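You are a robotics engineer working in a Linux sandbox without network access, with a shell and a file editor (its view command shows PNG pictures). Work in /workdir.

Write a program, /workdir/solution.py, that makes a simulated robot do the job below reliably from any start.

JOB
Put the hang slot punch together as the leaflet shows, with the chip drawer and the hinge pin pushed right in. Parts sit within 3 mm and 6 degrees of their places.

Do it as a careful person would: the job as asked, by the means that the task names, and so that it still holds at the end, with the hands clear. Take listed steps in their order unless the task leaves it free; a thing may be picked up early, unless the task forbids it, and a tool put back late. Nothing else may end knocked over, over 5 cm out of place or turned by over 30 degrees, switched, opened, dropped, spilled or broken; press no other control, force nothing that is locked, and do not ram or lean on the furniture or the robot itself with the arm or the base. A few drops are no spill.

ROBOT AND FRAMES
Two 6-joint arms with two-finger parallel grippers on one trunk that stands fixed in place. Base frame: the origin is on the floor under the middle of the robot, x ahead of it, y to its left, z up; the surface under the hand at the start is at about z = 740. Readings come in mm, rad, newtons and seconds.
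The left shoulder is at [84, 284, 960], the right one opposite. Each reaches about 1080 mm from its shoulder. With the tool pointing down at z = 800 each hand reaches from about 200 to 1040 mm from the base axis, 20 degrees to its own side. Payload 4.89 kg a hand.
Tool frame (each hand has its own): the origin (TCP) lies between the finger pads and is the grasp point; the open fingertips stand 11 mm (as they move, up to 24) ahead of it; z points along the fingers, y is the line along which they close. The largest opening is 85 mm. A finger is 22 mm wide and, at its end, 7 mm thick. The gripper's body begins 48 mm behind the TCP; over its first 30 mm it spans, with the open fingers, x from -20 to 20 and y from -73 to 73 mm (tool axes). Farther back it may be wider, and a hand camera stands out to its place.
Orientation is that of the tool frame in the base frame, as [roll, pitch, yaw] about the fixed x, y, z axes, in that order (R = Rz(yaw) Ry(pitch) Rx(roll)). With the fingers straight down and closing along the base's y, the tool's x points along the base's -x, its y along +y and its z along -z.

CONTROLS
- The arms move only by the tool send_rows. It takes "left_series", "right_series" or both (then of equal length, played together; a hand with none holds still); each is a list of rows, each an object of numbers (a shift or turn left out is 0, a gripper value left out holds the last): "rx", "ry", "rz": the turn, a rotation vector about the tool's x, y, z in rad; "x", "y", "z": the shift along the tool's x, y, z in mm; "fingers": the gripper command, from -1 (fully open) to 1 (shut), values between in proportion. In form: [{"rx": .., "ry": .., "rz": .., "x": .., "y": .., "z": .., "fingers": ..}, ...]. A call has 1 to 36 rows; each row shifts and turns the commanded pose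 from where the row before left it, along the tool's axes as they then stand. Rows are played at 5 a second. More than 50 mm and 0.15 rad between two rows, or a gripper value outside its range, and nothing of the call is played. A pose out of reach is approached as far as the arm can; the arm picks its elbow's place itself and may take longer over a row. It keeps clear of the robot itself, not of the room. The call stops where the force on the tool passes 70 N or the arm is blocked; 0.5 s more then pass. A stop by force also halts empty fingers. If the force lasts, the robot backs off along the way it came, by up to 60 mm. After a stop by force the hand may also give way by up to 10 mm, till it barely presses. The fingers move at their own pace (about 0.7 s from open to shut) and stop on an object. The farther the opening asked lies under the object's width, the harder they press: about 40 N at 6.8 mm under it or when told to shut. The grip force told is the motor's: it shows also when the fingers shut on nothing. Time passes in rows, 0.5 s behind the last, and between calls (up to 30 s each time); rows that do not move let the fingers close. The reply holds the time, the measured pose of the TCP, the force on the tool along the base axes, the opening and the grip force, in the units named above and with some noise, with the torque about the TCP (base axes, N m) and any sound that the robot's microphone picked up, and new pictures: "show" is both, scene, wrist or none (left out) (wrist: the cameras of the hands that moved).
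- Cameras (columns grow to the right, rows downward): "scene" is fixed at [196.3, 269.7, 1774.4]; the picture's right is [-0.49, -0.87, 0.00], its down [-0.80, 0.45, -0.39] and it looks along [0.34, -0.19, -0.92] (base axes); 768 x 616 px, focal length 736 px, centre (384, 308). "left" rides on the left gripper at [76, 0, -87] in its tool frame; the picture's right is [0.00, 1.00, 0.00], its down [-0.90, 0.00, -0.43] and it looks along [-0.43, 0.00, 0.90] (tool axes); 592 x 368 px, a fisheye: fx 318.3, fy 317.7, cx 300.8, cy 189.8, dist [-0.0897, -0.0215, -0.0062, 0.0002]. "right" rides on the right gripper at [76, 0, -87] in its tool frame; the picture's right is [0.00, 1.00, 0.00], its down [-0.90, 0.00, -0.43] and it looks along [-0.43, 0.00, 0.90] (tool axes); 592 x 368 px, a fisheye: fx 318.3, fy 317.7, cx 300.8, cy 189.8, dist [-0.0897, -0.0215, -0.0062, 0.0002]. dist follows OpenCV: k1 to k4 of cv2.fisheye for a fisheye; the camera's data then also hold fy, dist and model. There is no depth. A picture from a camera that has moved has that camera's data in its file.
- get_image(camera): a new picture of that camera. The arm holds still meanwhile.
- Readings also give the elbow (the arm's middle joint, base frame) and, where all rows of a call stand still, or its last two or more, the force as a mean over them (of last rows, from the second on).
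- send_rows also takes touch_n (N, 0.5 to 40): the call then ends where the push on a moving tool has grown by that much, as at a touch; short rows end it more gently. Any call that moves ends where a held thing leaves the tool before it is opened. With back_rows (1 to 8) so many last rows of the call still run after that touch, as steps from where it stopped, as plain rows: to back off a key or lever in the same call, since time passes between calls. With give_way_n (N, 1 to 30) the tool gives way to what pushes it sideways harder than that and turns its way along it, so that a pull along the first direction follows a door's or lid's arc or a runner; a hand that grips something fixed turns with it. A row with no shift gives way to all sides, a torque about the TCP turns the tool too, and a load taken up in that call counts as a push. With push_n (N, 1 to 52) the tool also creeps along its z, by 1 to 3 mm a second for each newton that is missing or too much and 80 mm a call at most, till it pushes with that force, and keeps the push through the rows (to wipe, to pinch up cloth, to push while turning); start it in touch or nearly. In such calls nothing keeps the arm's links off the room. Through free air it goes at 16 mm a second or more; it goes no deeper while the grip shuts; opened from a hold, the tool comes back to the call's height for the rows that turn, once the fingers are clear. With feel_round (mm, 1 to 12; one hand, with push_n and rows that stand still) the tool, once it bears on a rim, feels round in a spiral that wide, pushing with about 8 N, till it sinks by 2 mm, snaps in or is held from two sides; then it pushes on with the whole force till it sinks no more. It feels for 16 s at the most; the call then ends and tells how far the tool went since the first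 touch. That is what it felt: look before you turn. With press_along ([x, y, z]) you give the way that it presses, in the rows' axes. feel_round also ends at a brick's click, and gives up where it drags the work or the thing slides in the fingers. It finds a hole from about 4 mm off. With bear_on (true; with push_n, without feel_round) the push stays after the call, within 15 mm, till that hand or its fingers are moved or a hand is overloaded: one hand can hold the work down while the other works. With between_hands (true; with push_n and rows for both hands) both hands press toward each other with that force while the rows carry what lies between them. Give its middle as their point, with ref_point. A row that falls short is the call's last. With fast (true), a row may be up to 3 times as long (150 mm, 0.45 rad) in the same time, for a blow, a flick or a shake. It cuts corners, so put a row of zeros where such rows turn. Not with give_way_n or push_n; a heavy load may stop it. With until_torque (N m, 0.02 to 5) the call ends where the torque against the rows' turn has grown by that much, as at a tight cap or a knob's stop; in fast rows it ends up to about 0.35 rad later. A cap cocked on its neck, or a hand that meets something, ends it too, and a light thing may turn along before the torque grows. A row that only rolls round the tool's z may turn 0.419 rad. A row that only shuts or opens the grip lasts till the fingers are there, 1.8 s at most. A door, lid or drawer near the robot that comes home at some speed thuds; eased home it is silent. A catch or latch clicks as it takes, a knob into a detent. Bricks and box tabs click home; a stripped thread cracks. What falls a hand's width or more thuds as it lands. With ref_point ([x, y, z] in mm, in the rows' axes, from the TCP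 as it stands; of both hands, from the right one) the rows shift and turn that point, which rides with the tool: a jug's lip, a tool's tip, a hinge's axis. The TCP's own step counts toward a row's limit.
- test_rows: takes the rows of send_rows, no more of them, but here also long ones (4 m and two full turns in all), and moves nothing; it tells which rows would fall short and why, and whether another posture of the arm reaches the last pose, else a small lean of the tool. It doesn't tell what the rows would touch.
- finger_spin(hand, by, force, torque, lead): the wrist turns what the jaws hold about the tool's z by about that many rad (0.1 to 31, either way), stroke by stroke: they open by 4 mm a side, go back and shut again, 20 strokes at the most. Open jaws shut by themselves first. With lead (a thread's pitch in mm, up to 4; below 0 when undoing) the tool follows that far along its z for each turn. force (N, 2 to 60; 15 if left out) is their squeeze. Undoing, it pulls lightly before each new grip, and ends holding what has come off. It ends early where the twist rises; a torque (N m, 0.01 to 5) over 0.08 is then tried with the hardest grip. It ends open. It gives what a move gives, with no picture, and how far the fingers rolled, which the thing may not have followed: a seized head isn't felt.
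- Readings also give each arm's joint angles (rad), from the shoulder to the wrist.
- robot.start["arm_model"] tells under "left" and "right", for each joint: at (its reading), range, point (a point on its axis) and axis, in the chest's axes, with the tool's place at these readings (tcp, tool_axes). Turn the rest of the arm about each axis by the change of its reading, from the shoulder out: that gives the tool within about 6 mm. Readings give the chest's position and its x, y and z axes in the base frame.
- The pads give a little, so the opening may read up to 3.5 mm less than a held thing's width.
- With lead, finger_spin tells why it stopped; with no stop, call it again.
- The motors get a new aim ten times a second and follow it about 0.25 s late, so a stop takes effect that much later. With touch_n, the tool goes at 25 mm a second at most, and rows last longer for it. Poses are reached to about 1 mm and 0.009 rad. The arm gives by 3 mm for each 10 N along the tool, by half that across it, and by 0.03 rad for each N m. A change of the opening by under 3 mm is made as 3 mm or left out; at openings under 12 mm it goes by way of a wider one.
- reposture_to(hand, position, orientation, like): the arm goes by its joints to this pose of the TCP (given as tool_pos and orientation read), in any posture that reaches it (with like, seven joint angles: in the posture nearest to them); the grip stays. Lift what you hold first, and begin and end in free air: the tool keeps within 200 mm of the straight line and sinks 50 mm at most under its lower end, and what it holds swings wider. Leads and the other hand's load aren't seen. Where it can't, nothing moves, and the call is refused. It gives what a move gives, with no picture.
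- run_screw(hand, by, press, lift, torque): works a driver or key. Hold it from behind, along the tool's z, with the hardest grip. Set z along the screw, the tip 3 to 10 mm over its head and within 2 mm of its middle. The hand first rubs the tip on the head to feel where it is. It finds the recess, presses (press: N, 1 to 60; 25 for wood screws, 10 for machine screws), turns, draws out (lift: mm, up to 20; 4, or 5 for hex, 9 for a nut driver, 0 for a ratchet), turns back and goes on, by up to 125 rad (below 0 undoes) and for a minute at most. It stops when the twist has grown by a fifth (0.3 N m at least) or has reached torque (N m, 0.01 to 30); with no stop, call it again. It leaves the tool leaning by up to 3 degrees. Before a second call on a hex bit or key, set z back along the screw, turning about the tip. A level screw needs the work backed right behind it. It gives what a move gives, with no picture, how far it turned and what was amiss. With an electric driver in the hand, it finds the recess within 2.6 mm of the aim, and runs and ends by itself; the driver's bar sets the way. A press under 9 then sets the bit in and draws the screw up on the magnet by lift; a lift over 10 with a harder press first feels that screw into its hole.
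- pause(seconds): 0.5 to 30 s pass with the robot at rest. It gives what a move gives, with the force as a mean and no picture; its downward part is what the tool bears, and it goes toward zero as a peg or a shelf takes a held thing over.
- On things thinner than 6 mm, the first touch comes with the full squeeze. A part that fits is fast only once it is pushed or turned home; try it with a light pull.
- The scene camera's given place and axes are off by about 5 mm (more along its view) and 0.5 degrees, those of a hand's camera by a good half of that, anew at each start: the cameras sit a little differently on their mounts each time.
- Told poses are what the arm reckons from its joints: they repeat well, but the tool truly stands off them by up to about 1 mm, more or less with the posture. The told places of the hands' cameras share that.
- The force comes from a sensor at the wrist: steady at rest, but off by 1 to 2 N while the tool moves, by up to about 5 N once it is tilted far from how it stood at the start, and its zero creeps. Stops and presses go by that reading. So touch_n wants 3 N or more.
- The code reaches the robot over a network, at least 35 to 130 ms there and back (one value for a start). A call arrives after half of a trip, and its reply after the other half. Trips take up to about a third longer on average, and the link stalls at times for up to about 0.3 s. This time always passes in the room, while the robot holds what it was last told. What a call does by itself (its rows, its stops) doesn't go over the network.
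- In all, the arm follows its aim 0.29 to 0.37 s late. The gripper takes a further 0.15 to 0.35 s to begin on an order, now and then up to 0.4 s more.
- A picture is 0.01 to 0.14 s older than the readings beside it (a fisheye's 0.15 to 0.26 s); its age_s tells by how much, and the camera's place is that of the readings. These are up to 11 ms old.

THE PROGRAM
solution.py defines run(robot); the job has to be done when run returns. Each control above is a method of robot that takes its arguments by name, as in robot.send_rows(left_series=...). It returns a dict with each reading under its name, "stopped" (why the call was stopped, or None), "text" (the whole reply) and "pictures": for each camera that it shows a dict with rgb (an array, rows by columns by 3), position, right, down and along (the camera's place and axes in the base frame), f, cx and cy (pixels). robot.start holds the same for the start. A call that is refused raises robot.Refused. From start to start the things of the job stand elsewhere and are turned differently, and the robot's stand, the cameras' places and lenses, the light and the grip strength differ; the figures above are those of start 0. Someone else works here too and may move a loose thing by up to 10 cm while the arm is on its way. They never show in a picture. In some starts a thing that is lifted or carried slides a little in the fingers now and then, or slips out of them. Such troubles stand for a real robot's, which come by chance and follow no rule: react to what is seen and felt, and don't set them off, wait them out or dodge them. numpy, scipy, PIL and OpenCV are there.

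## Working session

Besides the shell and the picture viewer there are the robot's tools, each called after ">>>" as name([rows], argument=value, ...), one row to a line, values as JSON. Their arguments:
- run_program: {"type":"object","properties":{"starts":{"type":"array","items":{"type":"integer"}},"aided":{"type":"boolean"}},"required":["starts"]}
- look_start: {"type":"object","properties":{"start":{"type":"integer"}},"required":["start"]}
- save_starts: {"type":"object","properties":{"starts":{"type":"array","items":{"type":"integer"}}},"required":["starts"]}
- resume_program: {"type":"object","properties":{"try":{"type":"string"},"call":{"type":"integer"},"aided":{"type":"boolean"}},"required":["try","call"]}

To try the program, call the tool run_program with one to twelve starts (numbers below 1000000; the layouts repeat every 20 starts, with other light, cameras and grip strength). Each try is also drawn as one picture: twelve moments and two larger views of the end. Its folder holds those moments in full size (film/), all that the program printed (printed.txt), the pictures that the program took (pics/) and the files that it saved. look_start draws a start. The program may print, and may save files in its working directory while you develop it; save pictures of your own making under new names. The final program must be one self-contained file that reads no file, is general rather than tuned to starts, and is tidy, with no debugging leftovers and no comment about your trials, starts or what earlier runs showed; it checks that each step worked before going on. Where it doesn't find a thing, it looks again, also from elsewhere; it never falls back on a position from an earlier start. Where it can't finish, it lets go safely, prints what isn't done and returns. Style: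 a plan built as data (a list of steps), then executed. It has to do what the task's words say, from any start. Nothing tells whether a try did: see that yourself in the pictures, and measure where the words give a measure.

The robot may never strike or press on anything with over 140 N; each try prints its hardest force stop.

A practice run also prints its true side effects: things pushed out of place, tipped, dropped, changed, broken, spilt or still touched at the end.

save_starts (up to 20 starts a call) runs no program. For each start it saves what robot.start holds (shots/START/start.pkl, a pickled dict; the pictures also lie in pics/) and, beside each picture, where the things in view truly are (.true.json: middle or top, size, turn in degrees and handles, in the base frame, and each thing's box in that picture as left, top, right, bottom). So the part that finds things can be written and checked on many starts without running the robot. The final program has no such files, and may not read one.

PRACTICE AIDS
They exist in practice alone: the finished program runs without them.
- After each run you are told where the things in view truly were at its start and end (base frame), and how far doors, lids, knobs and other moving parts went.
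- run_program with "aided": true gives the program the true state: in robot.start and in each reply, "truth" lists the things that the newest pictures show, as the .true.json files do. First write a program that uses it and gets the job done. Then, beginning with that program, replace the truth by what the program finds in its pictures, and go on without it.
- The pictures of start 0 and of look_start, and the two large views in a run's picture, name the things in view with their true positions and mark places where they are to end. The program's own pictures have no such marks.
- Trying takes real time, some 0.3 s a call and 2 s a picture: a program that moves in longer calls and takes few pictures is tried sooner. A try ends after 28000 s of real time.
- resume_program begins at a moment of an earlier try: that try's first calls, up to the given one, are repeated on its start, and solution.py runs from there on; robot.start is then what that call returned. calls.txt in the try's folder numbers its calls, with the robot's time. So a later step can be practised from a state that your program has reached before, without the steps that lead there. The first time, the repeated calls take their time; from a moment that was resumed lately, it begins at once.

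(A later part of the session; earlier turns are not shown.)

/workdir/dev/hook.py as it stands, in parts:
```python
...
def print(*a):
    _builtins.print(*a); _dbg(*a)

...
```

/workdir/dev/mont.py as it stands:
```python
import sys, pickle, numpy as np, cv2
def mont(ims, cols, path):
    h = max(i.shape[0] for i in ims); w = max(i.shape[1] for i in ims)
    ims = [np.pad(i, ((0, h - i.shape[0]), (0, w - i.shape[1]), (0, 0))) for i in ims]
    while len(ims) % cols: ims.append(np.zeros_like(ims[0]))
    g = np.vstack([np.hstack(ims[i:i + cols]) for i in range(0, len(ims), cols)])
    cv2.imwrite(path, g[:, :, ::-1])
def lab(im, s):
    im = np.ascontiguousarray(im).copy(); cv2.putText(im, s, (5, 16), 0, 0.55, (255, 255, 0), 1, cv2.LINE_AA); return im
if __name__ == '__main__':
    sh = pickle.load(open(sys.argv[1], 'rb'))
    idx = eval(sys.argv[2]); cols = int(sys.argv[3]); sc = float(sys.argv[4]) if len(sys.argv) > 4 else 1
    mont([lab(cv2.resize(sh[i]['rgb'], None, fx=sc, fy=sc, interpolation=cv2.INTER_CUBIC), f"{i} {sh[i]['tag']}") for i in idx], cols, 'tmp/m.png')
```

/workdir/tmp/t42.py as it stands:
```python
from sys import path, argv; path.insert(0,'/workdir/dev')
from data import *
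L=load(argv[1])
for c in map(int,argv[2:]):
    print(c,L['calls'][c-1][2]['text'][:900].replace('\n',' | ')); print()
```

View /workdir/tmp/m.png

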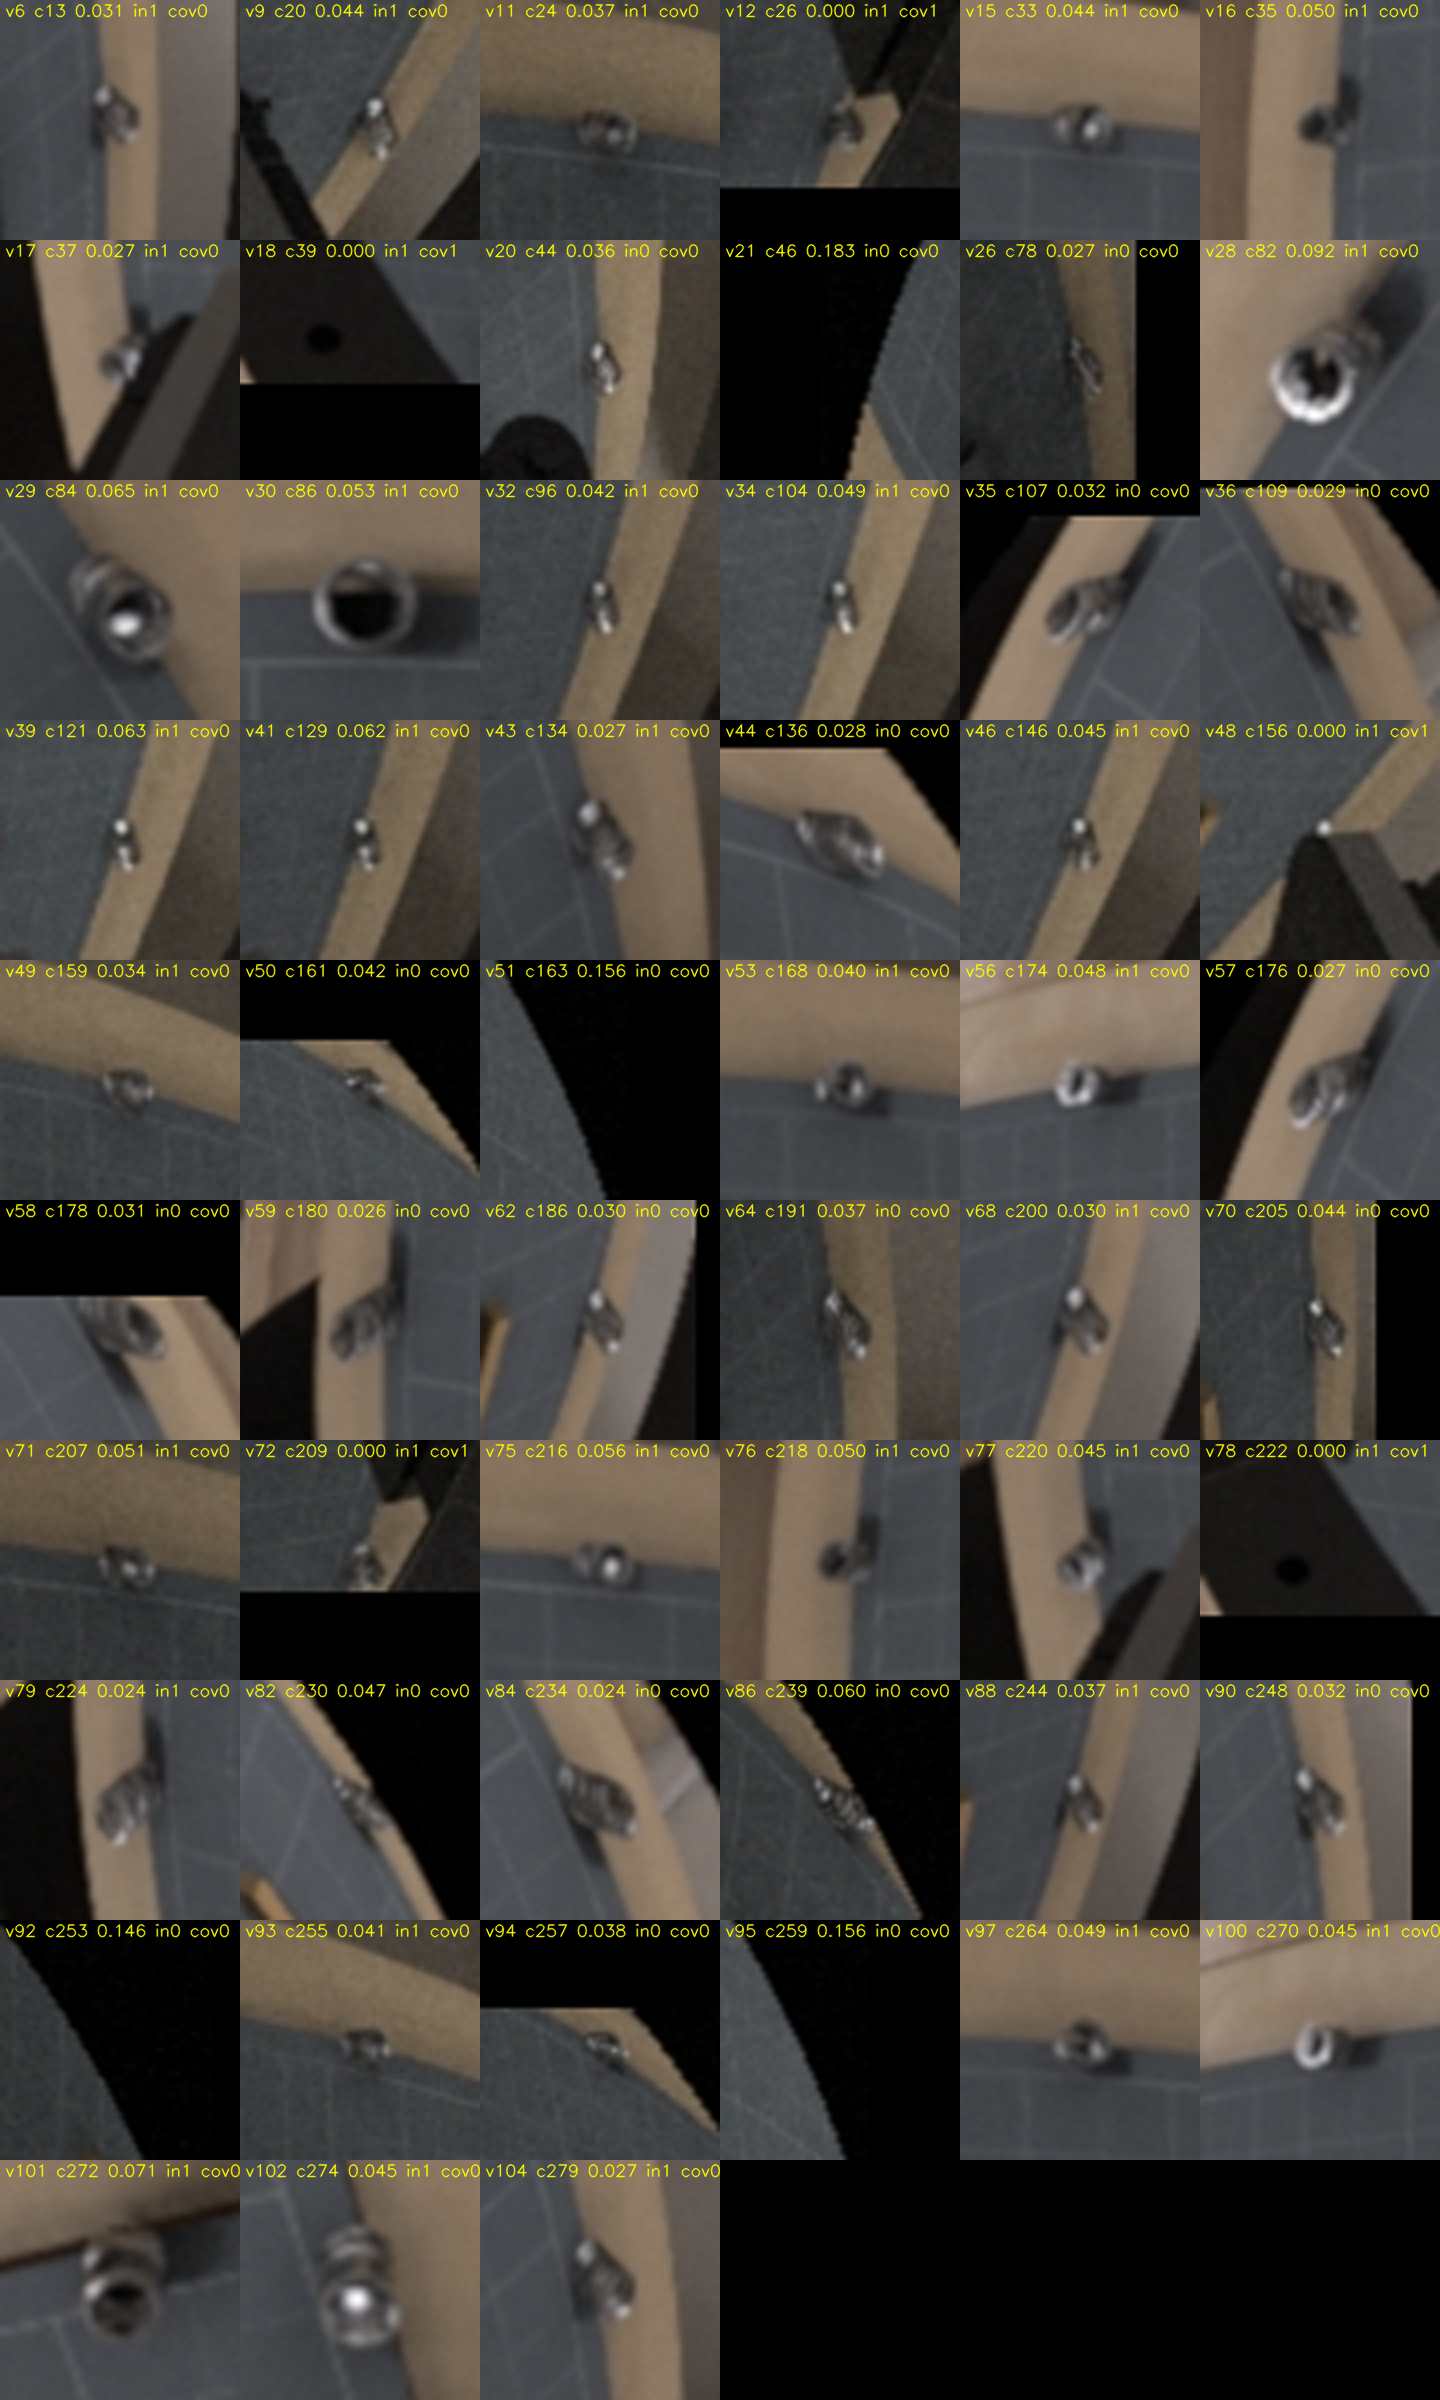

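```bash
cd /workdir && awk '/== slot punch lever/{f=1} f' runs/013_start84/debug.txt | head -75 | cut -c1-210; for s in 80 81 83 85 86 87 91 94 96; do echo "--- $s"; awk '/== slot punch lever/{f=1} /== hinge/{f=0} f' runs/013_start$s/debug.txt | grep -E "measure|gap|inspect|pick|grip" | cut -c1-200; done
```

```text
[218] == slot punch lever
[223] found slot punch lever [ 313.3 -168.9  753.2] [ 0.144 -0.002  0.99 ] 96 [0.67 0.58] 0.6
[223]    grasp cost 4.1
[225] pick right [ 313.1 -165.7  772.2] [0.13 0.01 0.  ] 96 (-40, 0, 8) 70 moved [ 0.1  0.2 -0.1] [0.65 0.58 0.71]
[230] grip 56.1 23.4 [ 0.3 -0.1  0.3] [-0.342 -0.     0.358  0.    -0.007  0.   ]
[235]   measure [0.71 0.82] slip [-0.171 -0.888 -0.017 -0.001 -0.004 -0.002] body [0.77 0.58] [526.542  -8.109 746.004  -0.001   0.001   0.002]
[236]   off [-0.877  0.135 -6.749  0.004 -0.003 -0.015] left [ 0.199 -0.249 -0.854 -0.004  0.003  0.006]
[237]   gap 19.6 force [0.  0.4 0.5] [ 0.2 -0.8  0.8] STOP
[240]   measure [0.72 0.81] slip [ 0.227  0.005  0.352  0.002 -0.004 -0.   ] body [0.59 0.57] [526.397  -8.096 745.943  -0.001   0.      0.002]
[242]   off [-0.334  0.31   0.024  0.011  0.007 -0.004] left [ 0.335 -0.308 -0.118 -0.011 -0.007  0.004]
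[243]   gap 19.1 force [0.9 0.5 1.1] [ 0.6 -0.5  0.9] STOP
[246]   measure [0.72 0.82] slip [-0.465 -0.138 -0.088  0.001  0.     0.   ] body [0.76 0.57] [527.037  -7.967 745.992  -0.     -0.001   0.01 ]
[249]   off [-0.332  1.829 -0.268  0.014  0.012  0.006] left [ 0.429  0.519 -0.042 -0.015 -0.011  0.003]
[250]   gap 20.0 force [0.9 0.8 5.1] [ 0.1 -0.5  0.3] free
[251]   gap 3.4 force [0.2 0.2 1.5] [ 0.3 -0.4  0.7] STOP
[254]   measure [0.62 0.5 ] slip [ 1.106  0.252 -2.174  0.002 -0.306 -0.009] body [0.79 0.54] [526.37   -8.647 745.667  -0.      0.     -0.005]
[257]   off [ -3.861  -3.7   -14.006   0.015   0.319  -0.029] left [ 0.671 -0.438 -0.484 -0.017 -0.014  0.006]
[260]   measure [0.8  0.73] slip [ 0.99  -0.286 -1.638 -0.011 -0.068  0.005] body [0.14 0.61] [526.898  -8.706 745.924  -0.001   0.     -0.   ]
[263]   off [ 0.183  0.986 -3.64   0.006  0.082  0.003] left [-0.173  0.229 -0.809 -0.016 -0.01   0.005]
[265]   measure [0.77 0.77] slip [-0.6   -0.053  0.38  -0.001  0.002 -0.002] body [0.16 0.6 ] [526.028  -6.638 746.801  -0.001   0.      0.009]
[267]   off [-1.231  2.169  2.186  0.015  0.008  0.002] left [ 0.165  0.403 -0.842 -0.015 -0.008 -0.002]
[268]   gap 19.1 force [-1.4  0.8  3.7] [-0.1 -1.   0.7] free
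[269]   gap 2.5 force [0.1 0.3 0.6] [-0.2 -0.8  0.8] STOP
[272]   measure [0.47 0.37] slip [-1.256  0.218  2.962 -0.001 -0.237 -0.   ] body [0.13 0.64] [526.927  -6.471 745.729  -0.     -0.      0.013]
[274]   off [-2.513  0.643 -8.005  0.009  0.256  0.003] left [ 0.279 -0.468  0.971 -0.013 -0.02  -0.001]
[277]   measure [0.82 0.8 ] slip [ 1.233  0.344 -6.879 -0.004 -0.147 -0.001] body [0.1  0.64] [527.393  -7.759 745.981  -0.      0.      0.01 ]
[280]   off [ -1.326  -1.466 -13.537   0.009   0.168  -0.005] left [ 0.175 -0.376  0.308 -0.013 -0.023 -0.001]
[283]   measure [0.81 0.76] slip [-0.182 -0.369  0.291  0.003  0.003  0.001] body [0.   0.67] [527.458  -7.752 745.949  -0.     -0.      0.011]
[284]   off [-0.3    0.855  0.075  0.016  0.02   0.003] left [ 0.206 -0.156  0.545 -0.016 -0.02  -0.003]
[285]   gap 15.4 force [-0.3  0.6  0.9] [ 0.1 -1.2  0.6] free
[286]   gap 12.6 force [-0.8  0.1 -3.4] [ 0.3 -1.5  0.7] STOP
[289]   measure [0.79 0.81] slip [-0.265  0.251  0.246  0.001  0.005  0.   ] body [0.   0.66] [527.553  -7.397 746.087  -0.     -0.      0.01 ]
[291]   off [-2.552  0.931 -0.802  0.01   0.015 -0.003] left [ 0.552  0.104  0.951 -0.01  -0.015  0.003]
[292]   gap 16.1 force [-0.7  0.8 -3. ] [ 0.3 -1.3  0.6] free
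[293]   gap 10.1 force [-0.9  1.1 -4.1] [-0.3 -1.2  0.7] STOP
[294] slot punch lever: the slot punch lever does not go in
[295] set down slot punch lever [ 392.38213182 -186.6066044   745.35805187] 5.7
[300] == slot punch lever
[304]        slot punch lever [ 424. -189.  746.] 0.206 [ 392. -187.  773.] 0.54 cover 0.93
[304]        slot punch lever [ 358. -191.  746.] 0.099 [ 341. -173.  754.] 0.51 cover 0.31
[304]    likely [([392.0, -187.0, 773.0], 0.54), ([341.0, -173.0, 754.0], 0.49)]
[308] found slot punch lever [ 391.9 -187.4  773.7] [-0.297  0.01   0.955] 0 [0.75 0.65] 0.65
[308]    grasp cost 2.3
[310] pick right [ 401.9 -187.3  789.8] [0.01 0.2  0.  ] -1 (-40, 0, 8) 70 moved [ 0.4  0.3 -0.2] [0.76 0.64 0.62]
[316] grip 56.1 23.6 [0.1 0.1 0. ] [-0.077 -0.     0.101 -0.     0.004 -0.   ]
[317]    !! heard: thud
[317]    !! stopped in row 11 (right hand): the held thing left the tool; the commanded pose is now the measured one
[317] slot punch lever: the right arm was stopped: stopped in row 11 (right hand): the held thing left the tool; the commanded pose is now the measured one
[319] == slot punch lever
[323]        slot punch lever [434. -85. 746.] 0.164 [466. -88. 753.] 0.76 cover 0.56
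[323]        slot punch lever [506. -89. 746.] 0.095 [466. -88. 753.] 0.75 cover 0.56
[323]        slot punch lever [508. 155. 746.] 0.053 [530. 188. 753.] 0.16 cover 0.01
[323]    likely [([466.0, -88.0, 753.0], 0.76), ([530.0, 188.0, 753.0], 0.08)]
[327] found slot punch lever [465.3 -88.5 753.4] [0.13  0.013 0.991] -3 [0.68 0.68] 0.68
[327]    grasp cost 26.9
[329] pick right [451.5 -87.7 770.8] [ 0.01 -0.03  0.  ] -3 (-55, 0, 8) 70 moved [0.4 0.3 0.2] [0.69 0.68 0.76]
[334] grip 56.1 23.7 [1.  1.  0.1] [-0.263 -0.    -0.257  0.     0.003 -0.   ]
[339]   measure [0.75 0.8 ] slip [ 0.266 -0.913  1.488  0.003 -0.011 -0.007] body [0.79 0.45] [527.223  -7.842 746.08   -0.001   0.001   0.011]
[342]   off [-0.942  2.416 -6.081  0.003  0.008  0.004] left [-0.084  0.502 -1.22  -0.003  0.001 -0.004]
[343]   gap 19.4 force [ 0.7 -0.3  4.9] [ 0.  -0.3  0.4] free
[344]   gap -1.9 force [1.8 0.8 4. ] [-0.1 -0.4  0.9] free
[349]   track slot punch lever [0.24 0.16 0.17 0.06 0.04 0.07] [-0.332 -0.031 -0.275  0.007  0.001 -0.006]
[349]   inspect slot punch lever 0.24 [0.13 0.13] [-0.275  0.333  0.009] [0.55 0.47] [527.375  -8.156 746.807   0.      0.001   0.005]
[349] slot punch lever: the slot punch lever does not sit in its place
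[349] == slot punch lever
[354]   track slot punch lever [ 0.12  0.1   0.11  0.14  0.13 -0.  ] [ 1.255  0.155 12.219  0.011 -0.013  0.003]
[354] found slot punch lever [504.2  -7.1 788.5] [-0.266 -0.009  0.964] -180 [0.37 0.35] 0.32
[359]        slot punch lever [456.  -7. 746.] 0.094 [498.  -6. 794.] 0.34 cover 0.0
[359]        slot punch lever [508. 155. 746.] 0.05 [531. 185. 753.] 0.29 cover 0.01
[359]        slot punch lever [ 382. -235.  746.] 0.028 [ 410. -218.  773.] 0.33 cover 0.01
[359]    likely [([498.0, -6.0, 794.0], 0.17), ([410.0, -218.0, 773.0], 0.17), ([531.0, 185.0, 753.0], 0.15)]
[363]   track slot punch lever [0.27 0.13 0.15 0.14 0.12 0.13] [ 0.416 -0.587  0.748 -0.011 -0.021 -0.009]
[363] found slot punch lever [527.1  -8.3 808.4] [ 0.022 -0.011  1.   ] 0 [0.43 0.57] 0.44
[381] mat [482.253 -16.442 745.433   0.001   0.      0.002] [0.71 0.72 0.73 0.69 0.77 0.75 0.7  0.68] 0.73
[381]        slot punch lever [456.  -2. 745.] 0.06 [463.  -7. 785.] 0.2 cover 0.09
--- 80
[243] pick right [647.4 -15.4 772.2] [-0.04  0.13  0.  ] 19 (-40, 0, 8) 70 moved [-0.1  0.5 -0. ] [0.71 0.61 0.59]
[248] grip 56.1 42.1 [-0.2  0.2 -0.4] [ 0.082  0.     0.446  0.    -0.003  0.   ]
[253]   measure [0.7  0.84] slip [-2.659  0.001 -0.554 -0.002  0.005  0.008] body [0.88 0.7 ] [570.647  94.645 745.684  -0.      0.001  -0.009]
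[257]   measure [0.76 0.84] slip [ 0.382  0.085  0.433  0.     0.001 -0.001] body [0.81 0.67] [571.05   94.666 745.477  -0.001   0.     -0.009]
[260]   gap 16.3 force [-0.2 -0.3 -0.7] [-1.5 -0.7  1. ] free
[261]   gap -1.0 force [ 0.  -1.   1.6] [-1.5 -0.6  1. ] free
[265]   inspect slot punch lever 0.82 [0.29 0.23] [-1.625  0.303  0.007] [0.84 0.71] [570.785  94.467 745.704  -0.001  -0.001  -0.007]
--- 81
[224] pick left [370.8   2.1 771.5] [-0.06  0.13  0.  ] -152 (-40, 0, 8) 70 moved [-0.1  0.3  0.4] [0.74 0.55 0.53]
[230] grip 56.1 42.7 [0.  0.3 0.3] [ 0.011  0.     0.413 -0.    -0.006 -0.   ]
[235]   measure [0.63 0.66] slip [ 0.527 -0.019  0.031 -0.005  0.006  0.001] body [0.94 0.64] [525.308  -6.732 745.9    -0.     -0.001  -0.001]
[238]   gap 15.8 force [-0.2  0.4 -0.4] [-1.   1.1  2. ] free
[239]   gap -0.8 force [-0.6  0.3  2.4] [-1.1  1.   2.2] free
[243]   inspect slot punch lever 0.73 [0.22 0.18] [-0.734  0.172  0.011] [0.72 0.58] [524.98   -6.864 745.892  -0.001  -0.     -0.003]
--- 83
[231] pick right [ 651.4 -127.8  771.9] [ 0.1  -0.08  0.  ] 51 (-40, 0, 8) 70 moved [-0.2  0.5 -0.1] [0.67 0.56 0.55]
[237] grip 55.9 40.8 [-0.3  0.2 -0.2] [-0.203  0.    -0.279  0.    -0.005 -0.   ]
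[242]   measure [0.7  0.84] slip [ 0.903  0.295  0.505  0.004 -0.019  0.001] body [0.95 0.61] [573.678 -13.531 745.759  -0.     -0.001   0.005]
[244]   gap 15.4 force [-0.1  0.3 -0.6] [-1.1 -0.5 -1.8] free
[245]   gap -0.6 force [-1.2 -0.1  4.3] [-0.9 -0.5 -1.8] free
[249]   inspect slot punch lever 0.76 [0.08 0.19] [-0.668  0.424  0.009] [0.74 0.63] [573.365 -13.345 746.186  -0.     -0.      0.003]
--- 85
[241] pick right [ 657.  -205.1  771.6] [0.   0.14 0.  ] 0 (-40, 0, 8) 70 moved [0.2 0.6 0.7] [0.81 0.6  0.59]
[246] grip 55.9 19.4 [ 0.  -0.2  0.3] [ 0.154 -0.    -0.287 -0.     0.006 -0.   ]
[251]   measure [0.68 0.81] slip [-2.258 -0.772  0.344  0.002 -0.012  0.002] body [0.84 0.6 ] [621.25   95.093 745.786   0.     -0.     -0.018]
[254]   gap 15.3 force [ 0.3  0.7 -0.6] [-1.8  0.1  0. ] free
[255]   gap -0.9 force [0.2 0.7 2.4] [-1.9 -0.1 -0.2] free
[259]   inspect slot punch lever 0.79 [0.27 0.19] [-1.74   0.351  0.011] [0.88 0.66] [621.61   94.654 745.729  -0.001  -0.001  -0.014]
--- 86
[238] pick right [ 387.7 -333.6  771.2] [ 0.09 -0.06  0.  ] 15 (-40, 0, 8) 70 moved [-0.8 -0.3  0.3] [0.88 0.77 0.77]
[244] grip 56.2 40.1 [-0.9  1.6  0.3] [-0.006  0.     0.129 -0.     0.    -0.   ]
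[245]    !! stopped in row 6 (right hand): the held thing left the tool; the commanded pose is now the measured one
[245] slot punch lever: the right arm was stopped: stopped in row 6 (right hand): the held thing left the tool; the commanded pose is now the measured one
[257] pick right [ 390.8 -339.5  771.1] [0.01 0.01 0.  ] 25 (-40, 0, 8) 70 moved [-0.  -0.   0.5] [0.9  0.84 0.77]
[262] grip 56.2 39.5 [-0.6  1.   0.9] [-0.071 -0.     0.003 -0.     0.    -0.   ]
[268]   measure [0.8  0.47] slip [ 0.169  0.208  0.917  0.003 -0.002 -0.004] body [0.92 0.51] [522.721  91.872 746.121  -0.      0.      0.002]
[270]   gap 20.2 force [-1.2  1.   1.1] [ 0.8 -0.5  0. ] STOP
[273]   measure [0.75 0.77] slip [-0.37  -0.069 -0.056 -0.001  0.003 -0.001] body [0.28 0.38] [524.883  93.421 746.166  -0.      0.      0.021]
[278]   measure [0.73 0.74] slip [ 0.085  0.195  0.065  0.001  0.005 -0.001] body [0.67 0.55] [524.354  91.182 745.95   -0.      0.001  -0.008]
[283]   measure [0.78 0.7 ] slip [ 0.302  0.29   0.494 -0.001 -0.006  0.002] body [0.75 0.6 ] [524.826  91.656 746.257  -0.      0.     -0.005]
[285]   gap 16.9 force [-1.3  0.7  0.2] [ 1.  -1.5 -0.1] free
[286]   gap -0.4 force [-1.8  0.8  1.3] [ 1.  -1.3  0. ] STOP
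[291]   inspect slot punch lever 0.78 [0.37 0.14] [-0.723  0.351  0.007] [0.78 0.6 ] [525.247  91.885 746.393   0.001   0.     -0.006]
--- 87
[222] pick right [ 443.4 -128.1  772.2] [-0.11  0.08  0.  ] -124 (-40, 0, 8) 70 moved [-0.3  0.1 -0. ] [0.79 0.68 0.56]
[228] grip 55.9 27.4 [-0.7 -0.1  2. ] [ 0.137 -0.     0.534 -0.     0.002 -0.   ]
[233]   measure [0.7  0.74] slip [-0.056 -0.955  0.094 -0.008 -0.009 -0.006] body [0.81 0.58] [574.997  41.603 745.66    0.     -0.001  -0.003]
[237]   gap 15.6 force [-0.2  0.3 -0.9] [-0.4  0.   0.5] free
[238]   gap 0.3 force [-0.5  0.3  1.7] [-0.5  0.   0.2] free
[242]   inspect slot punch lever 0.82 [0.12 0.13] [-0.603  0.584  0.012] [0.74 0.63] [575.121  41.818 746.323   0.001  -0.001  -0.003]
--- 91
[244] pick left [649.8 122.  771.8] [0.13 0.07 0.  ] 126 (-40, 0, 8) 70 moved [ 0.1 -0.1  0.3] [0.6  0.76 0.66]
[250] grip 55.9 24.2 [-0.1  0.5 -0.6] [ 0.762 -0.     0.082 -0.     0.005 -0.   ]
[255]   measure [0.66 0.67] slip [ 0.622  0.76  -0.777 -0.01  -0.002  0.001] body [0.75 0.58] [573.168  -5.093 746.267   0.001   0.     -0.018]
[258]   gap 19.4 force [ 0.3 -0.2  0.7] [ 0.1  0.4 -0.6] STOP
[261]   measure [0.65 0.6 ] slip [ 0.097 -0.203  0.224  0.001 -0.002  0.001] body [0.83 0.59] [574.033  -5.076 745.89    0.001  -0.     -0.012]
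[265]   gap 19.1 force [-0.9  0.1  4.4] [ 0.4  0.2 -0.3] free
[266]   gap 0.6 force [ 0.2 -0.3 -0.5] [ 0.7 -0.1 -0.8] STOP
[270]   inspect slot punch lever 0.68 [0.18 0.18] [-0.451  0.345  0.012] [0.66 0.57] [573.092  -5.516 746.309  -0.      0.     -0.022]
--- 94
[289] pick right [ 502.  -213.2  772.1] [-0.01  0.03  0.  ] -146 (-40, 0, 8) 70 moved [0.5 0.7 0.4] [0.74 0.66 0.55]
[294] grip 56.1 28.6 [-0.3  0.1  0.9] [ 0.045 -0.     0.064  0.    -0.003 -0.   ]
[299]   measure [0.6  0.79] slip [ 0.883 -0.6    0.486 -0.002  0.01  -0.004] body [0.83 0.64] [421.684 -16.657 745.613  -0.001   0.001   0.007]
[302]   gap 15.7 force [-0.4 -0.4  0.2] [-0.7  0.1  2.1] free
[303]   gap -0.7 force [-0.4  0.   4.2] [-0.7  0.1  2.2] free
[307]   inspect slot punch lever 0.81 [0.47 0.14] [-0.653  0.993  0.009] [0.77 0.65] [421.626 -17.042 746.46   -0.     -0.      0.01 ]
--- 96
[244] pick right [ 614.  -307.1  771.8] [ 0.   -0.15  0.  ] 0 (-40, 0, 8) 70 moved [-0.1  0.2 -0.3] [0.75 0.61 0.69]
[250] grip 56.0 25.7 [-0.1  0.7 -0.9] [-0.019 -0.     0.01  -0.     0.001  0.   ]
[255]   measure [0.66 0.83] slip [-0.49  -0.913  0.364 -0.003  0.01   0.002] body [0.86 0.53] [575.077  -8.142 745.661  -0.     -0.     -0.012]
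[258]   gap 16.3 force [-0.9  1.  -0.7] [1.2 0.5 0.4] free
[259]   gap -0.4 force [-0.2  0.9  2.7] [1.1 0.4 0.4] free
[263]   inspect slot punch lever 0.78 [0.19 0.21] [-0.348  0.328  0.007] [0.67 0.67] [574.303  -8.193 746.343  -0.001  -0.     -0.012]
```

```bash
cd /workdir && export OMP_NUM_THREADS=1 OPENBLAS_NUM_THREADS=1 && for s in 81 80 91; do echo "--- $s"; grep -B5 -A7 -E "met something|missed the" runs/013_start$s/debug.txt | cut -c1-200; done; python3 tmp/t42.py 13_84 250 251 | cut -c1-700; cat dev/calls.py dev/moves.py
```

```text
--- 81
[39] == chip drawer
[44] found chip drawer [ 320.2 -259.2  754.4] [0.001 0.004 1.   ] -119 [0.72 0.86] 0.75
[44]    grasp cost inf
[44]    grasp cost 7.0
[46] pick right [ 290.5 -242.7  771.9] [0.16 0.27 0.  ] -29 (0, -81, 9) 35.8 moved [-0.  -0.2  0.5] [0.7  0.86 0.77]
[48] chip drawer: the fingers met something by the chip drawer
[49] == chip drawer
[53] found chip drawer [ 326.2 -264.4  754.2] [-0.007 -0.001  1.   ] -121 [0.71 0.76] 0.73
[53]    grasp cost 102.1
[55] pick right [ 295.1 -245.7  772.3] [0.11 0.17 0.  ] -31 (0, -81, 9) 35.8 moved [-0.4  0.4  0.5] [0.71 0.76 0.83]
[61] grip 22.0 42.8 [ 0.4 -0.4  0.6] [-0.718  0.    -0.526 -0.    -0.001  0.   ]
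[66]   measure [0.74 0.59] slip [ 1.408  0.222 -0.226 -0.005  0.006  0.003] body [0.   0.59] [523.792 -16.281 746.447  -0.      0.002   0.006]
[67]   off [-1.113  5.681 -1.916  0.008 -0.001  0.013] left [ 0.255 -1.644 -0.147  0.001  0.003 -0.005]
--- 80
[48] found chip drawer [ 406.9 -100.   754.1] [ 0.001 -0.002  1.   ] 179 [0.8  0.86] 0.81
[48]    neighbour hinge pin [ 408.4 -216.8  749.5] [ 407.3 -215.7  751. ] 0.52
[48]    grasp cost 4.1
[50] pick right [407.8 -58.  772. ] [-0.1  0.   0. ] 89 (0, -81, 9) 35.8 moved [ 0.2  0.8 -0. ] [0.8  0.86 0.31]
[55] grip 0.0 33.7 [-0.2 -0.1  0.1] [ 0.287 -0.    -0.246  0.    -0.006  0.   ]
[55] chip drawer: the fingers missed the chip drawer
[57] == chip drawer
[57]    lane slot punch lever 11.0
[61] found slot punch lever [650.8 -14.2 752.7] [ 0.135 -0.002  0.991] -161 [0.86 0.76] 0.79
[65] found chip drawer [ 411.  -117.1  769.1] [ 0.194 -0.382  0.903] 95 [0.33 0.28] 0.24
[69]        chip drawer [ 481. -111.  745.] 0.159 [484. -90. 754.] 0.8 cover 0.92
[69]        chip drawer [489. -61. 745.] 0.105 [483. -90. 752.] 0.67 cover 0.91
[69]    likely [([484.0, -90.0, 754.0], 0.8), ([483.0, -90.0, 752.0], 0.67)]
--- 91
[131] == return spring
[136] found return spring [440.5  56.2 753.7] [ 0. -0.  1.] 15 [0.72 0.54] 0.59
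[136]    grasp cost 0.0
[138] pick left [440.2  56.1 774.5] [ 0. -0.  0.] 5 (0, 0, 9) 25.6 moved [-0.3 -0.2 -0.1] [0.72 0.56 0.75]
[144] grip 0.0 19.1 [ 0.3 -0.1  0.3] [-0.248  0.     0.192  0.    -0.    -0.   ]
[144] return spring: the fingers missed the return spring
[146] == return spring
[150] found return spring [442.7  52.7 751.4] [-1.  0.  0.] 91 [0.21 0.55] 0.09
[154]    likely [([434.0, -32.0, 754.0], 1.16), ([552.0, 136.0, 754.0], 0.68), ([554.0, 174.0, 754.0], 0.51), ([608.0, 38.0, 754.0], 0.33), ([476.0, 276.0, 754.0], 0.28)]
[160] found return spring [434.  -33.8 753.5] [-0.  0.  1.] -5 [0.6  0.66] 0.62
[160]    grasp cost 0.6
[162] pick right [434.1 -33.7 774.4] [0. 0. 0.] 3 (0, 0, 9) 25.6 moved [ 0.1  0.1 -0. ] [0.59 0.66 0.66]
[168] grip 11.5 25.2 [-0.1  0.3  0.3] [-0.444  0.    -0.691 -0.    -0.002 -0.   ]
250 t: 506.4 | left_tool_pos: [502.9, 137.2, 955.8] | left_orientation: [3.136, 0.485, 1.841] | left_wrist_force: [0.1, -0.5, 0.3] | left_moment: [0.05, 0.05, -0.03] | left_grip_width: 85.3 | left_grip_force: 0.1 | left_joint angles: [0.098, 0.033, 0.0, 2.178, 2.403, 1.122, -1.157] | left_elbow: [72.9, 411.9, 1385.0] | right_tool_pos: [531.5, -5.5, 846.8] | right_orientation: [-3.136, 0.007, -3.131] | right_wrist_force: [0.9, 0.8, 5.1] | right_moment: [0.17, -0.11, -0.01] | right_grip_width: 56.1 | right_grip_force: 23.4 | right_joint angles: [0.51, 0.504, 0.0, 1.735, 2.244, 1.578, 0.497] | right_elbow: [236.1, -314.0, 1332.0] | right joints allow a turn about the tool's z of: [2.443, -3.491

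251 t: 508.9 | left_tool_pos: [502.9, 137.2, 955.8] | left_orientation: [3.136, 0.485, 1.841] | left_wrist_force: [0.3, -0.4, 0.7] | left_moment: [0.06, 0.08, -0.04] | left_grip_width: 85.3 | left_grip_force: 0.1 | left_joint angles: [0.098, 0.033, 0.0, 2.178, 2.403, 1.122, -1.157] | left_elbow: [72.9, 411.9, 1385.0] | right_tool_pos: [531.3, -5.5, 830.4] | right_orientation: [-3.134, 0.004, -3.131] | right_wrist_force: [0.2, 0.2, 1.5] | right_moment: [-0.04, 0.08, -0.04] | right_grip_width: 56.1 | right_grip_force: 23.8 | right_joint angles: [0.51, 0.531, 0.0, 1.745, 2.276, 1.58, 0.499] | right_elbow: [244.1, -309.1, 1327.1] | right joints allow a turn about the tool's z of: [2.443, -3.491]

import sys, pickle, glob, numpy as np
np.set_printoptions(suppress=True, linewidth=200)
r, _, st = sys.argv[1].partition('_')
L=pickle.load(open(glob.glob(f'/workdir/runs/{int(r):03d}_start{st or "*"}/log.pkl')[0],'rb'))
a,b=int(sys.argv[2]),int(sys.argv[3])
for i,(n,kw,r) in enumerate(L['calls'],1):
    if a<=i<=b:
        if n=='get_image': print(i,'img',kw.get('camera')); continue
        arms=[k[:-7] for k in kw if k.endswith('_series')] or [kw.get('hand','left')]
        for arm in arms:
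            rows=kw.get(arm+'_series',[])
            print(i,arm[0],len(rows),{k:v for k,v in kw.items() if not k.endswith('_series')},'t',r['t'],r[arm+'_tool_pos'],r[arm+'_orientation'],'F',r[arm+'_wrist_force'],'w',r[arm+'_grip_width'],r[arm+'_grip_force'],'| oF',r[('left' if arm=='right' else 'right')+'_wrist_force'],(r['stopped'] or '')[:110])
"""moves.py RUN [name]: when did things truly move (from the truth in picture replies)"""
import sys; sys.path.insert(0,'/workdir/dev')
from show import *
L=load(sys.argv[1]); last={}
for i,(n,kw,r) in enumerate(L['calls'],1):
    for t in r.get('truth') or []:
        if len(sys.argv)>2 and sys.argv[2] not in t['name']: continue
        k=t['name']; c=np.array(t['centre']); h=last.setdefault(k,[])
        if not any(norm(c-p)<1.8 for p,_ in h[-(3 if 'spring' in k else 1):]):
            print(i,k,c,t.get('yaw'),t.get('tilt'),'(prev seen at call',h[-1][1] if h else None,')'); h.append([c,i])
        else:
            for e in h:
                if norm(c-e[0])<1.8: e[1]=i
```

```bash
cd /workdir && export OMP_NUM_THREADS=1 OPENBLAS_NUM_THREADS=1 && python3 dev/calls.py 13_81 44 50 | cut -c1-330; python3 dev/moves.py 13_81 drawer; python3 dev/show.py 13_81 | grep -E "call (42|44|46|5[0-5]) " | cut -c1-150
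```

```text
44 img right
45 r 22 {} t 122.1 [301.3, -250.1, 812.0] [-3.14, -0.309, 2.629] F [0.1, -0.1, 0.6] w 36.0 0.1 | oF [0.4, 0.3, 0.4] 
46 img right
47 r 9 {'touch_n': 8} t 124.8 [292.5, -244.7, 778.5] [3.136, -0.316, 2.63] F [-0.1, -0.3, 0.6] w 36.0 0.1 | oF [0.4, 0.2, 0.4] 
48 r 4 {'touch_n': 8} t 126.0 [291.9, -244.4, 776.4] [3.138, -0.314, 2.63] F [0.5, -0.4, 0.5] w 37.2 7.1 | oF [0.5, 0.2, 0.3] stopped in row 3 (right hand): the force on the tool changed by as much as was asked; the commanded pose now l
49 r 5 {} t 127.7 [303.1, -250.2, 817.1] [3.138, -0.314, 2.63] F [0.1, -0.3, -0.2] w 37.2 6.9 | oF [0.5, 0.2, 0.6] 
50 r 15 {} t 131.5 [318.0, -251.8, 829.6] [-3.138, 0.091, 1.836] F [0.3, -0.3, -0.3] w 85.2 0.2 | oF [0.3, 0.3, 0.0] 
1 chip drawer [ 319. -259.  754.] 151.0 0 (prev seen at call None )
47 chip drawer [ 318. -259.  756.] 150.0 10 (prev seen at call 46 )
49 chip drawer [ 329. -265.  797.] 150.0 10 (prev seen at call 48 )
50 chip drawer [ 325. -264.  754.] 149.0 0 (prev seen at call 49 )
62 chip drawer [ 505. -113.  784.] -90.0 0 (prev seen at call 61 )
63 chip drawer [ 505. -113.  759.] -90.0 0 (prev seen at call 62 )
67 chip drawer [ 505. -109.  756.] -90.0 1 (prev seen at call 66 )
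70 chip drawer [504. -98. 756.] -90.0 1 (prev seen at call 69 )
71 chip drawer [505. -91. 756.] -90.0 1 (prev seen at call 70 )
72 chip drawer [504. -35. 756.] -90.0 1 (prev seen at call 71 )
73 chip drawer [506. -36. 756.] -89.0 0 (prev seen at call 72 )
78 chip drawer [506. -18. 757.] -90.0 0 (prev seen at call 77 )
279 chip drawer [507. -13. 756.] -88.0 0 (prev seen at call 278 )
f168 [19, 20] ['drawer'] call 42 0.78 0.63 0.23 0.23 0.25 0.78 0.63 0.78 0.63 0.23 0.78 
f179 [19, 20, 21] ['drawer'] call 42 0.78 
f180 [22, 23] ['drawer'] call 51 0.74 0.46 0.49 0.32 0.51 0.32 0.30 0.32 0.31 0.31 0.74 0.60 0.56 0.73 0.74 0.60 0.58 0.74 
f198 [22, 23, 24] ['drawer'] call 51 0.76 
```

```bash
cd /workdir && python3 - <<'E'
import glob,re,collections
D=collections.defaultdict(list)
for f in sorted(glob.glob('runs/013_start*/debug.txt')):
    name=None;k=0
    for l in open(f):
        if '==' in l: name=l.split('== ')[1].strip()
        if ' off ' in l: k=0
        m=re.search(r'gap (\S+) force \[(.*?)\].*(free|STOP)',l)
        if m:
            F=list(map(float,m.group(2).split()))
            D[name,k].append(f"{m.group(1)}{'!' if m.group(3)=='STOP' else ''}({F[1] if name in('chip drawer','hinge pin') else F[2]})"); k+=1
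for k,v in D.items(): print(k,*v)
E
grep -h inspect runs/013_start*/debug.txt | awk '{print $3,$4}' | sort | uniq -c | head -0; for n in "chip drawer" "die plate" "guide block" "return spring" "punch head" "hinge pin"; do echo $n; grep -h "inspect $n" runs/013_start*/debug.txt | sed -E 's/.*inspect [a-z ]+ ([0-9.]+) \[[^]]*\] \[([^]]*)\].*/\1:\2/' | tr -s ' ' | tr '\n' ';'; echo; done
```

```text
('chip drawer', 0) 71.1(-0.7) 70.2(-1.1) 72.0(-0.7) 71.5(-0.3) 71.8(0.6) 71.3(0.0) 70.8(1.1) 72.1(0.2) 71.6(0.0) 71.1(-0.3) 71.1(0.2) 70.2(0.4)
('chip drawer', 1) 62.7(-0.4) 63.1(-1.1) 63.0(-0.5) 63.0(-0.7) 62.6(0.6) 62.9(-0.3) 62.6(0.8) 62.9(-0.5) 63.4(-0.3) 62.7(-0.1) 63.5(-0.4) 63.4(1.0)
('chip drawer', 2) 8.7(-1.7) 7.4(-2.2) 7.9(-0.9) 30.9(-1.1) 6.1(0.3) 8.8(-0.4) 7.6(1.0) 7.3(-1.2) 5.5(-0.1) 8.1(-0.9) 29.3(-0.5) 6.2(1.3)
('die plate', 0) 34.1(3.6) 32.7(-0.3) 34.7(3.8) 33.0(-1.4) 34.3(2.1) 33.3(0.3) 34.8(3.6) 33.3(0.1) 34.1(1.3) 33.1(-0.4) 32.8(0.2) 33.8(-0.3)
('die plate', 1) 1.5!(0.3) 2.0!(1.6) 2.3!(1.4) 2.8!(0.9) 1.6!(1.2) 2.3!(1.5) 2.7!(0.6) 2.3!(1.5) 2.2!(0.9) 1.3!(0.6) 1.8!(1.8) 1.2!(1.0)
('guide block', 0) 29.4(-1.2) 29.4(0.1) 29.0(-0.9) 29.4(-1.0) 29.1(-0.8) 28.9(-0.6) 29.2(-0.8) 29.2(-0.1) 29.0(-2.2) 30.1(-0.8) 29.0(-0.4) 29.0(-1.1)
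('guide block', 1) -0.6(2.5) -0.7!(1.2) -0.3!(1.0) -0.3(3.4) -0.0!(0.7) -0.4!(0.3) -0.4(3.2) 0.0(3.2) -0.5(3.7) -0.2(3.9) -0.4!(1.7) -0.7(3.6)
('return spring', 0) 19.4(0.5) 19.3(0.4) 18.9(0.8) 19.1(1.0) 18.5(0.6) 19.7(-0.3) 18.2(-1.0) 18.5(0.3) 18.5(0.3) 18.6(0.7) 19.1(0.7) 18.8(0.4) 19.1(0.1) 19.5(0.8) 19.0(1.4) 18.8(0.0) 19.0(0.2) 18.5(0.9) 19.1(0.8) 19.0(1.2) 18.6(0.0) 19.8(0.2)
('return spring', 1) -0.5(4.3) -0.8(4.0) -0.5(3.6) -1.0(3.2) -0.9(3.9) -0.9(2.6) -0.4(0.9) -0.9!(1.1) -1.0(3.9) -1.0(4.3) -1.1(3.6) -1.0(4.4) -0.5(4.1) -1.2(5.9) -1.5(1.7) -0.8(3.2) -1.1(0.5) 5.2!(1.4) -0.8(3.7) -1.4(1.1) -0.3(3.3) -1.4(4.8)
('punch head', 0) 3.2(-0.1) 4.4(-2.1) 5.0(-1.3) 3.8(-0.9) 3.7(-2.9) 3.3(-1.8) 3.8(-2.0) 3.8(-1.7) 5.0(1.4) 4.8(0.0)
('punch head', 1) -0.0(4.8) -0.1(2.7) -0.8(0.4) 0.0!(-0.9) -0.3(1.8) -0.9(-1.6) -0.6(2.1) -0.5(3.0) -1.0(5.9) -0.3(4.4)
('slot punch lever', 0) 16.3(-0.7) 15.8(-0.4) 15.4(-0.6) 19.6!(0.5) 19.1!(1.1) 20.0(5.1) 19.1(3.7) 15.4(0.9) 16.1(-3.0) 19.4(4.9) 15.8(-1.2) 15.9(-0.1) 16.3(0.2) 15.3(-0.6) 20.2!(1.1) 16.9(0.2) 15.6(-0.9) 19.4!(0.7) 19.1(4.4) 15.7(0.2) 16.3(-0.7)
('slot punch lever', 1) -1.0(1.6) -0.8(2.4) -0.6(4.3) 3.4!(1.5) 2.5!(0.6) 12.6!(-3.4) 10.1!(-4.1) -1.9(4.0) 6.4!(0.4) -1.3(-0.2) -1.0(3.2) -0.9(2.4) -0.4!(1.3) 0.3(1.7) 0.6!(-0.5) -0.7(4.2) -0.4(2.7)
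('hinge pin', 0) 78.9(-0.5) 78.7(0.2) 79.4(0.3) 79.0(0.9) 79.2(1.1) 79.3(-0.2) 78.9(-0.7) 78.9(-0.4) 78.2(0.6)
('hinge pin', 1) 71.7(0.4) 71.3(-0.4) 70.5(-0.4) 71.2(0.0) 70.5(1.1) 72.2(-4.5) 71.1(-0.4) 71.4(0.3) 71.8(0.1)
('hinge pin', 2) 7.7(-3.2) 7.3(-1.0) 6.6(-0.3) 8.3(0.2) 8.3(0.5) 5.6(-4.5) 8.0(-2.3) 7.6(-1.1) 7.9(-0.5)
chip drawer
0.77:0.573 0.297 0.001;0.55:0.422 0.564 0.001;0.71:0.684 0.52 0.001;0.67:1.112 0.473 0.001;0.73:0.673 0.444 0.001;0.68:0.64 0.283 0.001;0.54:0.736 0.421 0.001;0.69:0.522 0.529 0.001;0.71:0.698 0.468 0.001;0.5:0.937 0.339 0.001;0.74:0.655 0.455 0.001;0.65:1.041 0.314 0.001;0.73:0.573 0.186 0. ;0.69:1.036 0.32 0.001;0.72:0.599 0.463 0.001;0.68:0.607 0.31 0.001;0.67:1.119 0.126 0. ;0.71:0.537 0.348 0.001;0.64:1.159 0.363 0.001;0.66:0.655 0.44 0.001;0.71:1.35 0.378 0.001;
die plate
0.79:-0.572 0.182 0.019;0.73:-0.691 0.308 0.024;0.74:-0.699 0.607 0.032;0.72:-0.595 0.554 0.032;0.76:-0.764 0.623 0.03 ;0.72:-0.944 0.246 0.036;0.76:-0.848 0.468 0.024;0.77:-0.874 0.515 0.023;0.73:-0.957 0.188 0.031;0.77:-0.324 0.195 0.019;0.74:-0.702 0.394 0.033;0.7:-0.896 0.314 0.034;
guide block
0.76:-0.208 0.296 0.006;0.7:-0.22 0.337 0.009;0.76:-0.192 0.55 0.015;0.71:-0.312 0.36 0.017;0.75:-0.181 0.122 0.006;0.75:-0.12 0.726 0.007;0.73:-0.261 0.228 0.006;0.73:-0.234 0.14 0.003;0.7:-0.403 0.24 0.002;0.73:-0.242 0.186 0.009;0.75:-0.501 0.247 0.002;0.72:-0.456 0.426 0.006;
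return spring
0.45:0.08 1.07 0.068;0.55:-0.061 0.977 0.032;0.53:0.127 0.848 0.064;0.46:-0.822 0.138 0.056;0.55:0.149 1.661 0.058;0.52:-0.16 0.329 0.021;0.52:0.12 1.003 0.009;0.56:0.358 1.331 0.044;0.39:0.815 0.947 0.044;0.59:0.397 0.892 0.052;0.56:0.914 0.199 0.035;0.56:0.428 0.717 0.025;0.55:0.504 0.836 0.05 ;0.57:0.35 0.378 0.032;0.57:0.495 0.469 0.023;0.58:-0.148 1.134 0.028;0.48:0.602 1.199 0.087;0.55:0.412 0.884 0.008;0.6:0.474 0.853 0.062;0.48:-0.438 0.628 0.062;0.54:0.48 1.338 0.06 ;0.48:0.716 0.649 0.049;
punch head
0.78:-0.247 0.171 0.015;0.75:-0.15 0.298 0.021;0.68:-0.158 0.145 0.017;0.71:-0.414 0.313 0.013;0.74:0.11 0.242 0.025;0.68:-0.184 0.204 0.016;0.75:-0.328 0.317 0.023;0.72:-0.243 0.232 0.018;0.73:-0.306 0.258 0.013;0.69:-0.662 0.34 0.022;
hinge pin
0.76:0.327 0.509 0. ;0.65:0.261 0.324 0. ;0.73:-0.105 0.538 0. ;0.7:0.34 0.478 0. ;0.71:0.327 0.405 0. ;0.7:0.229 0.535 0. ;0.73:0.367 0.387 0. ;0.66:0.335 0.358 0. ;0.7:0.357 0.295 0. ;
```

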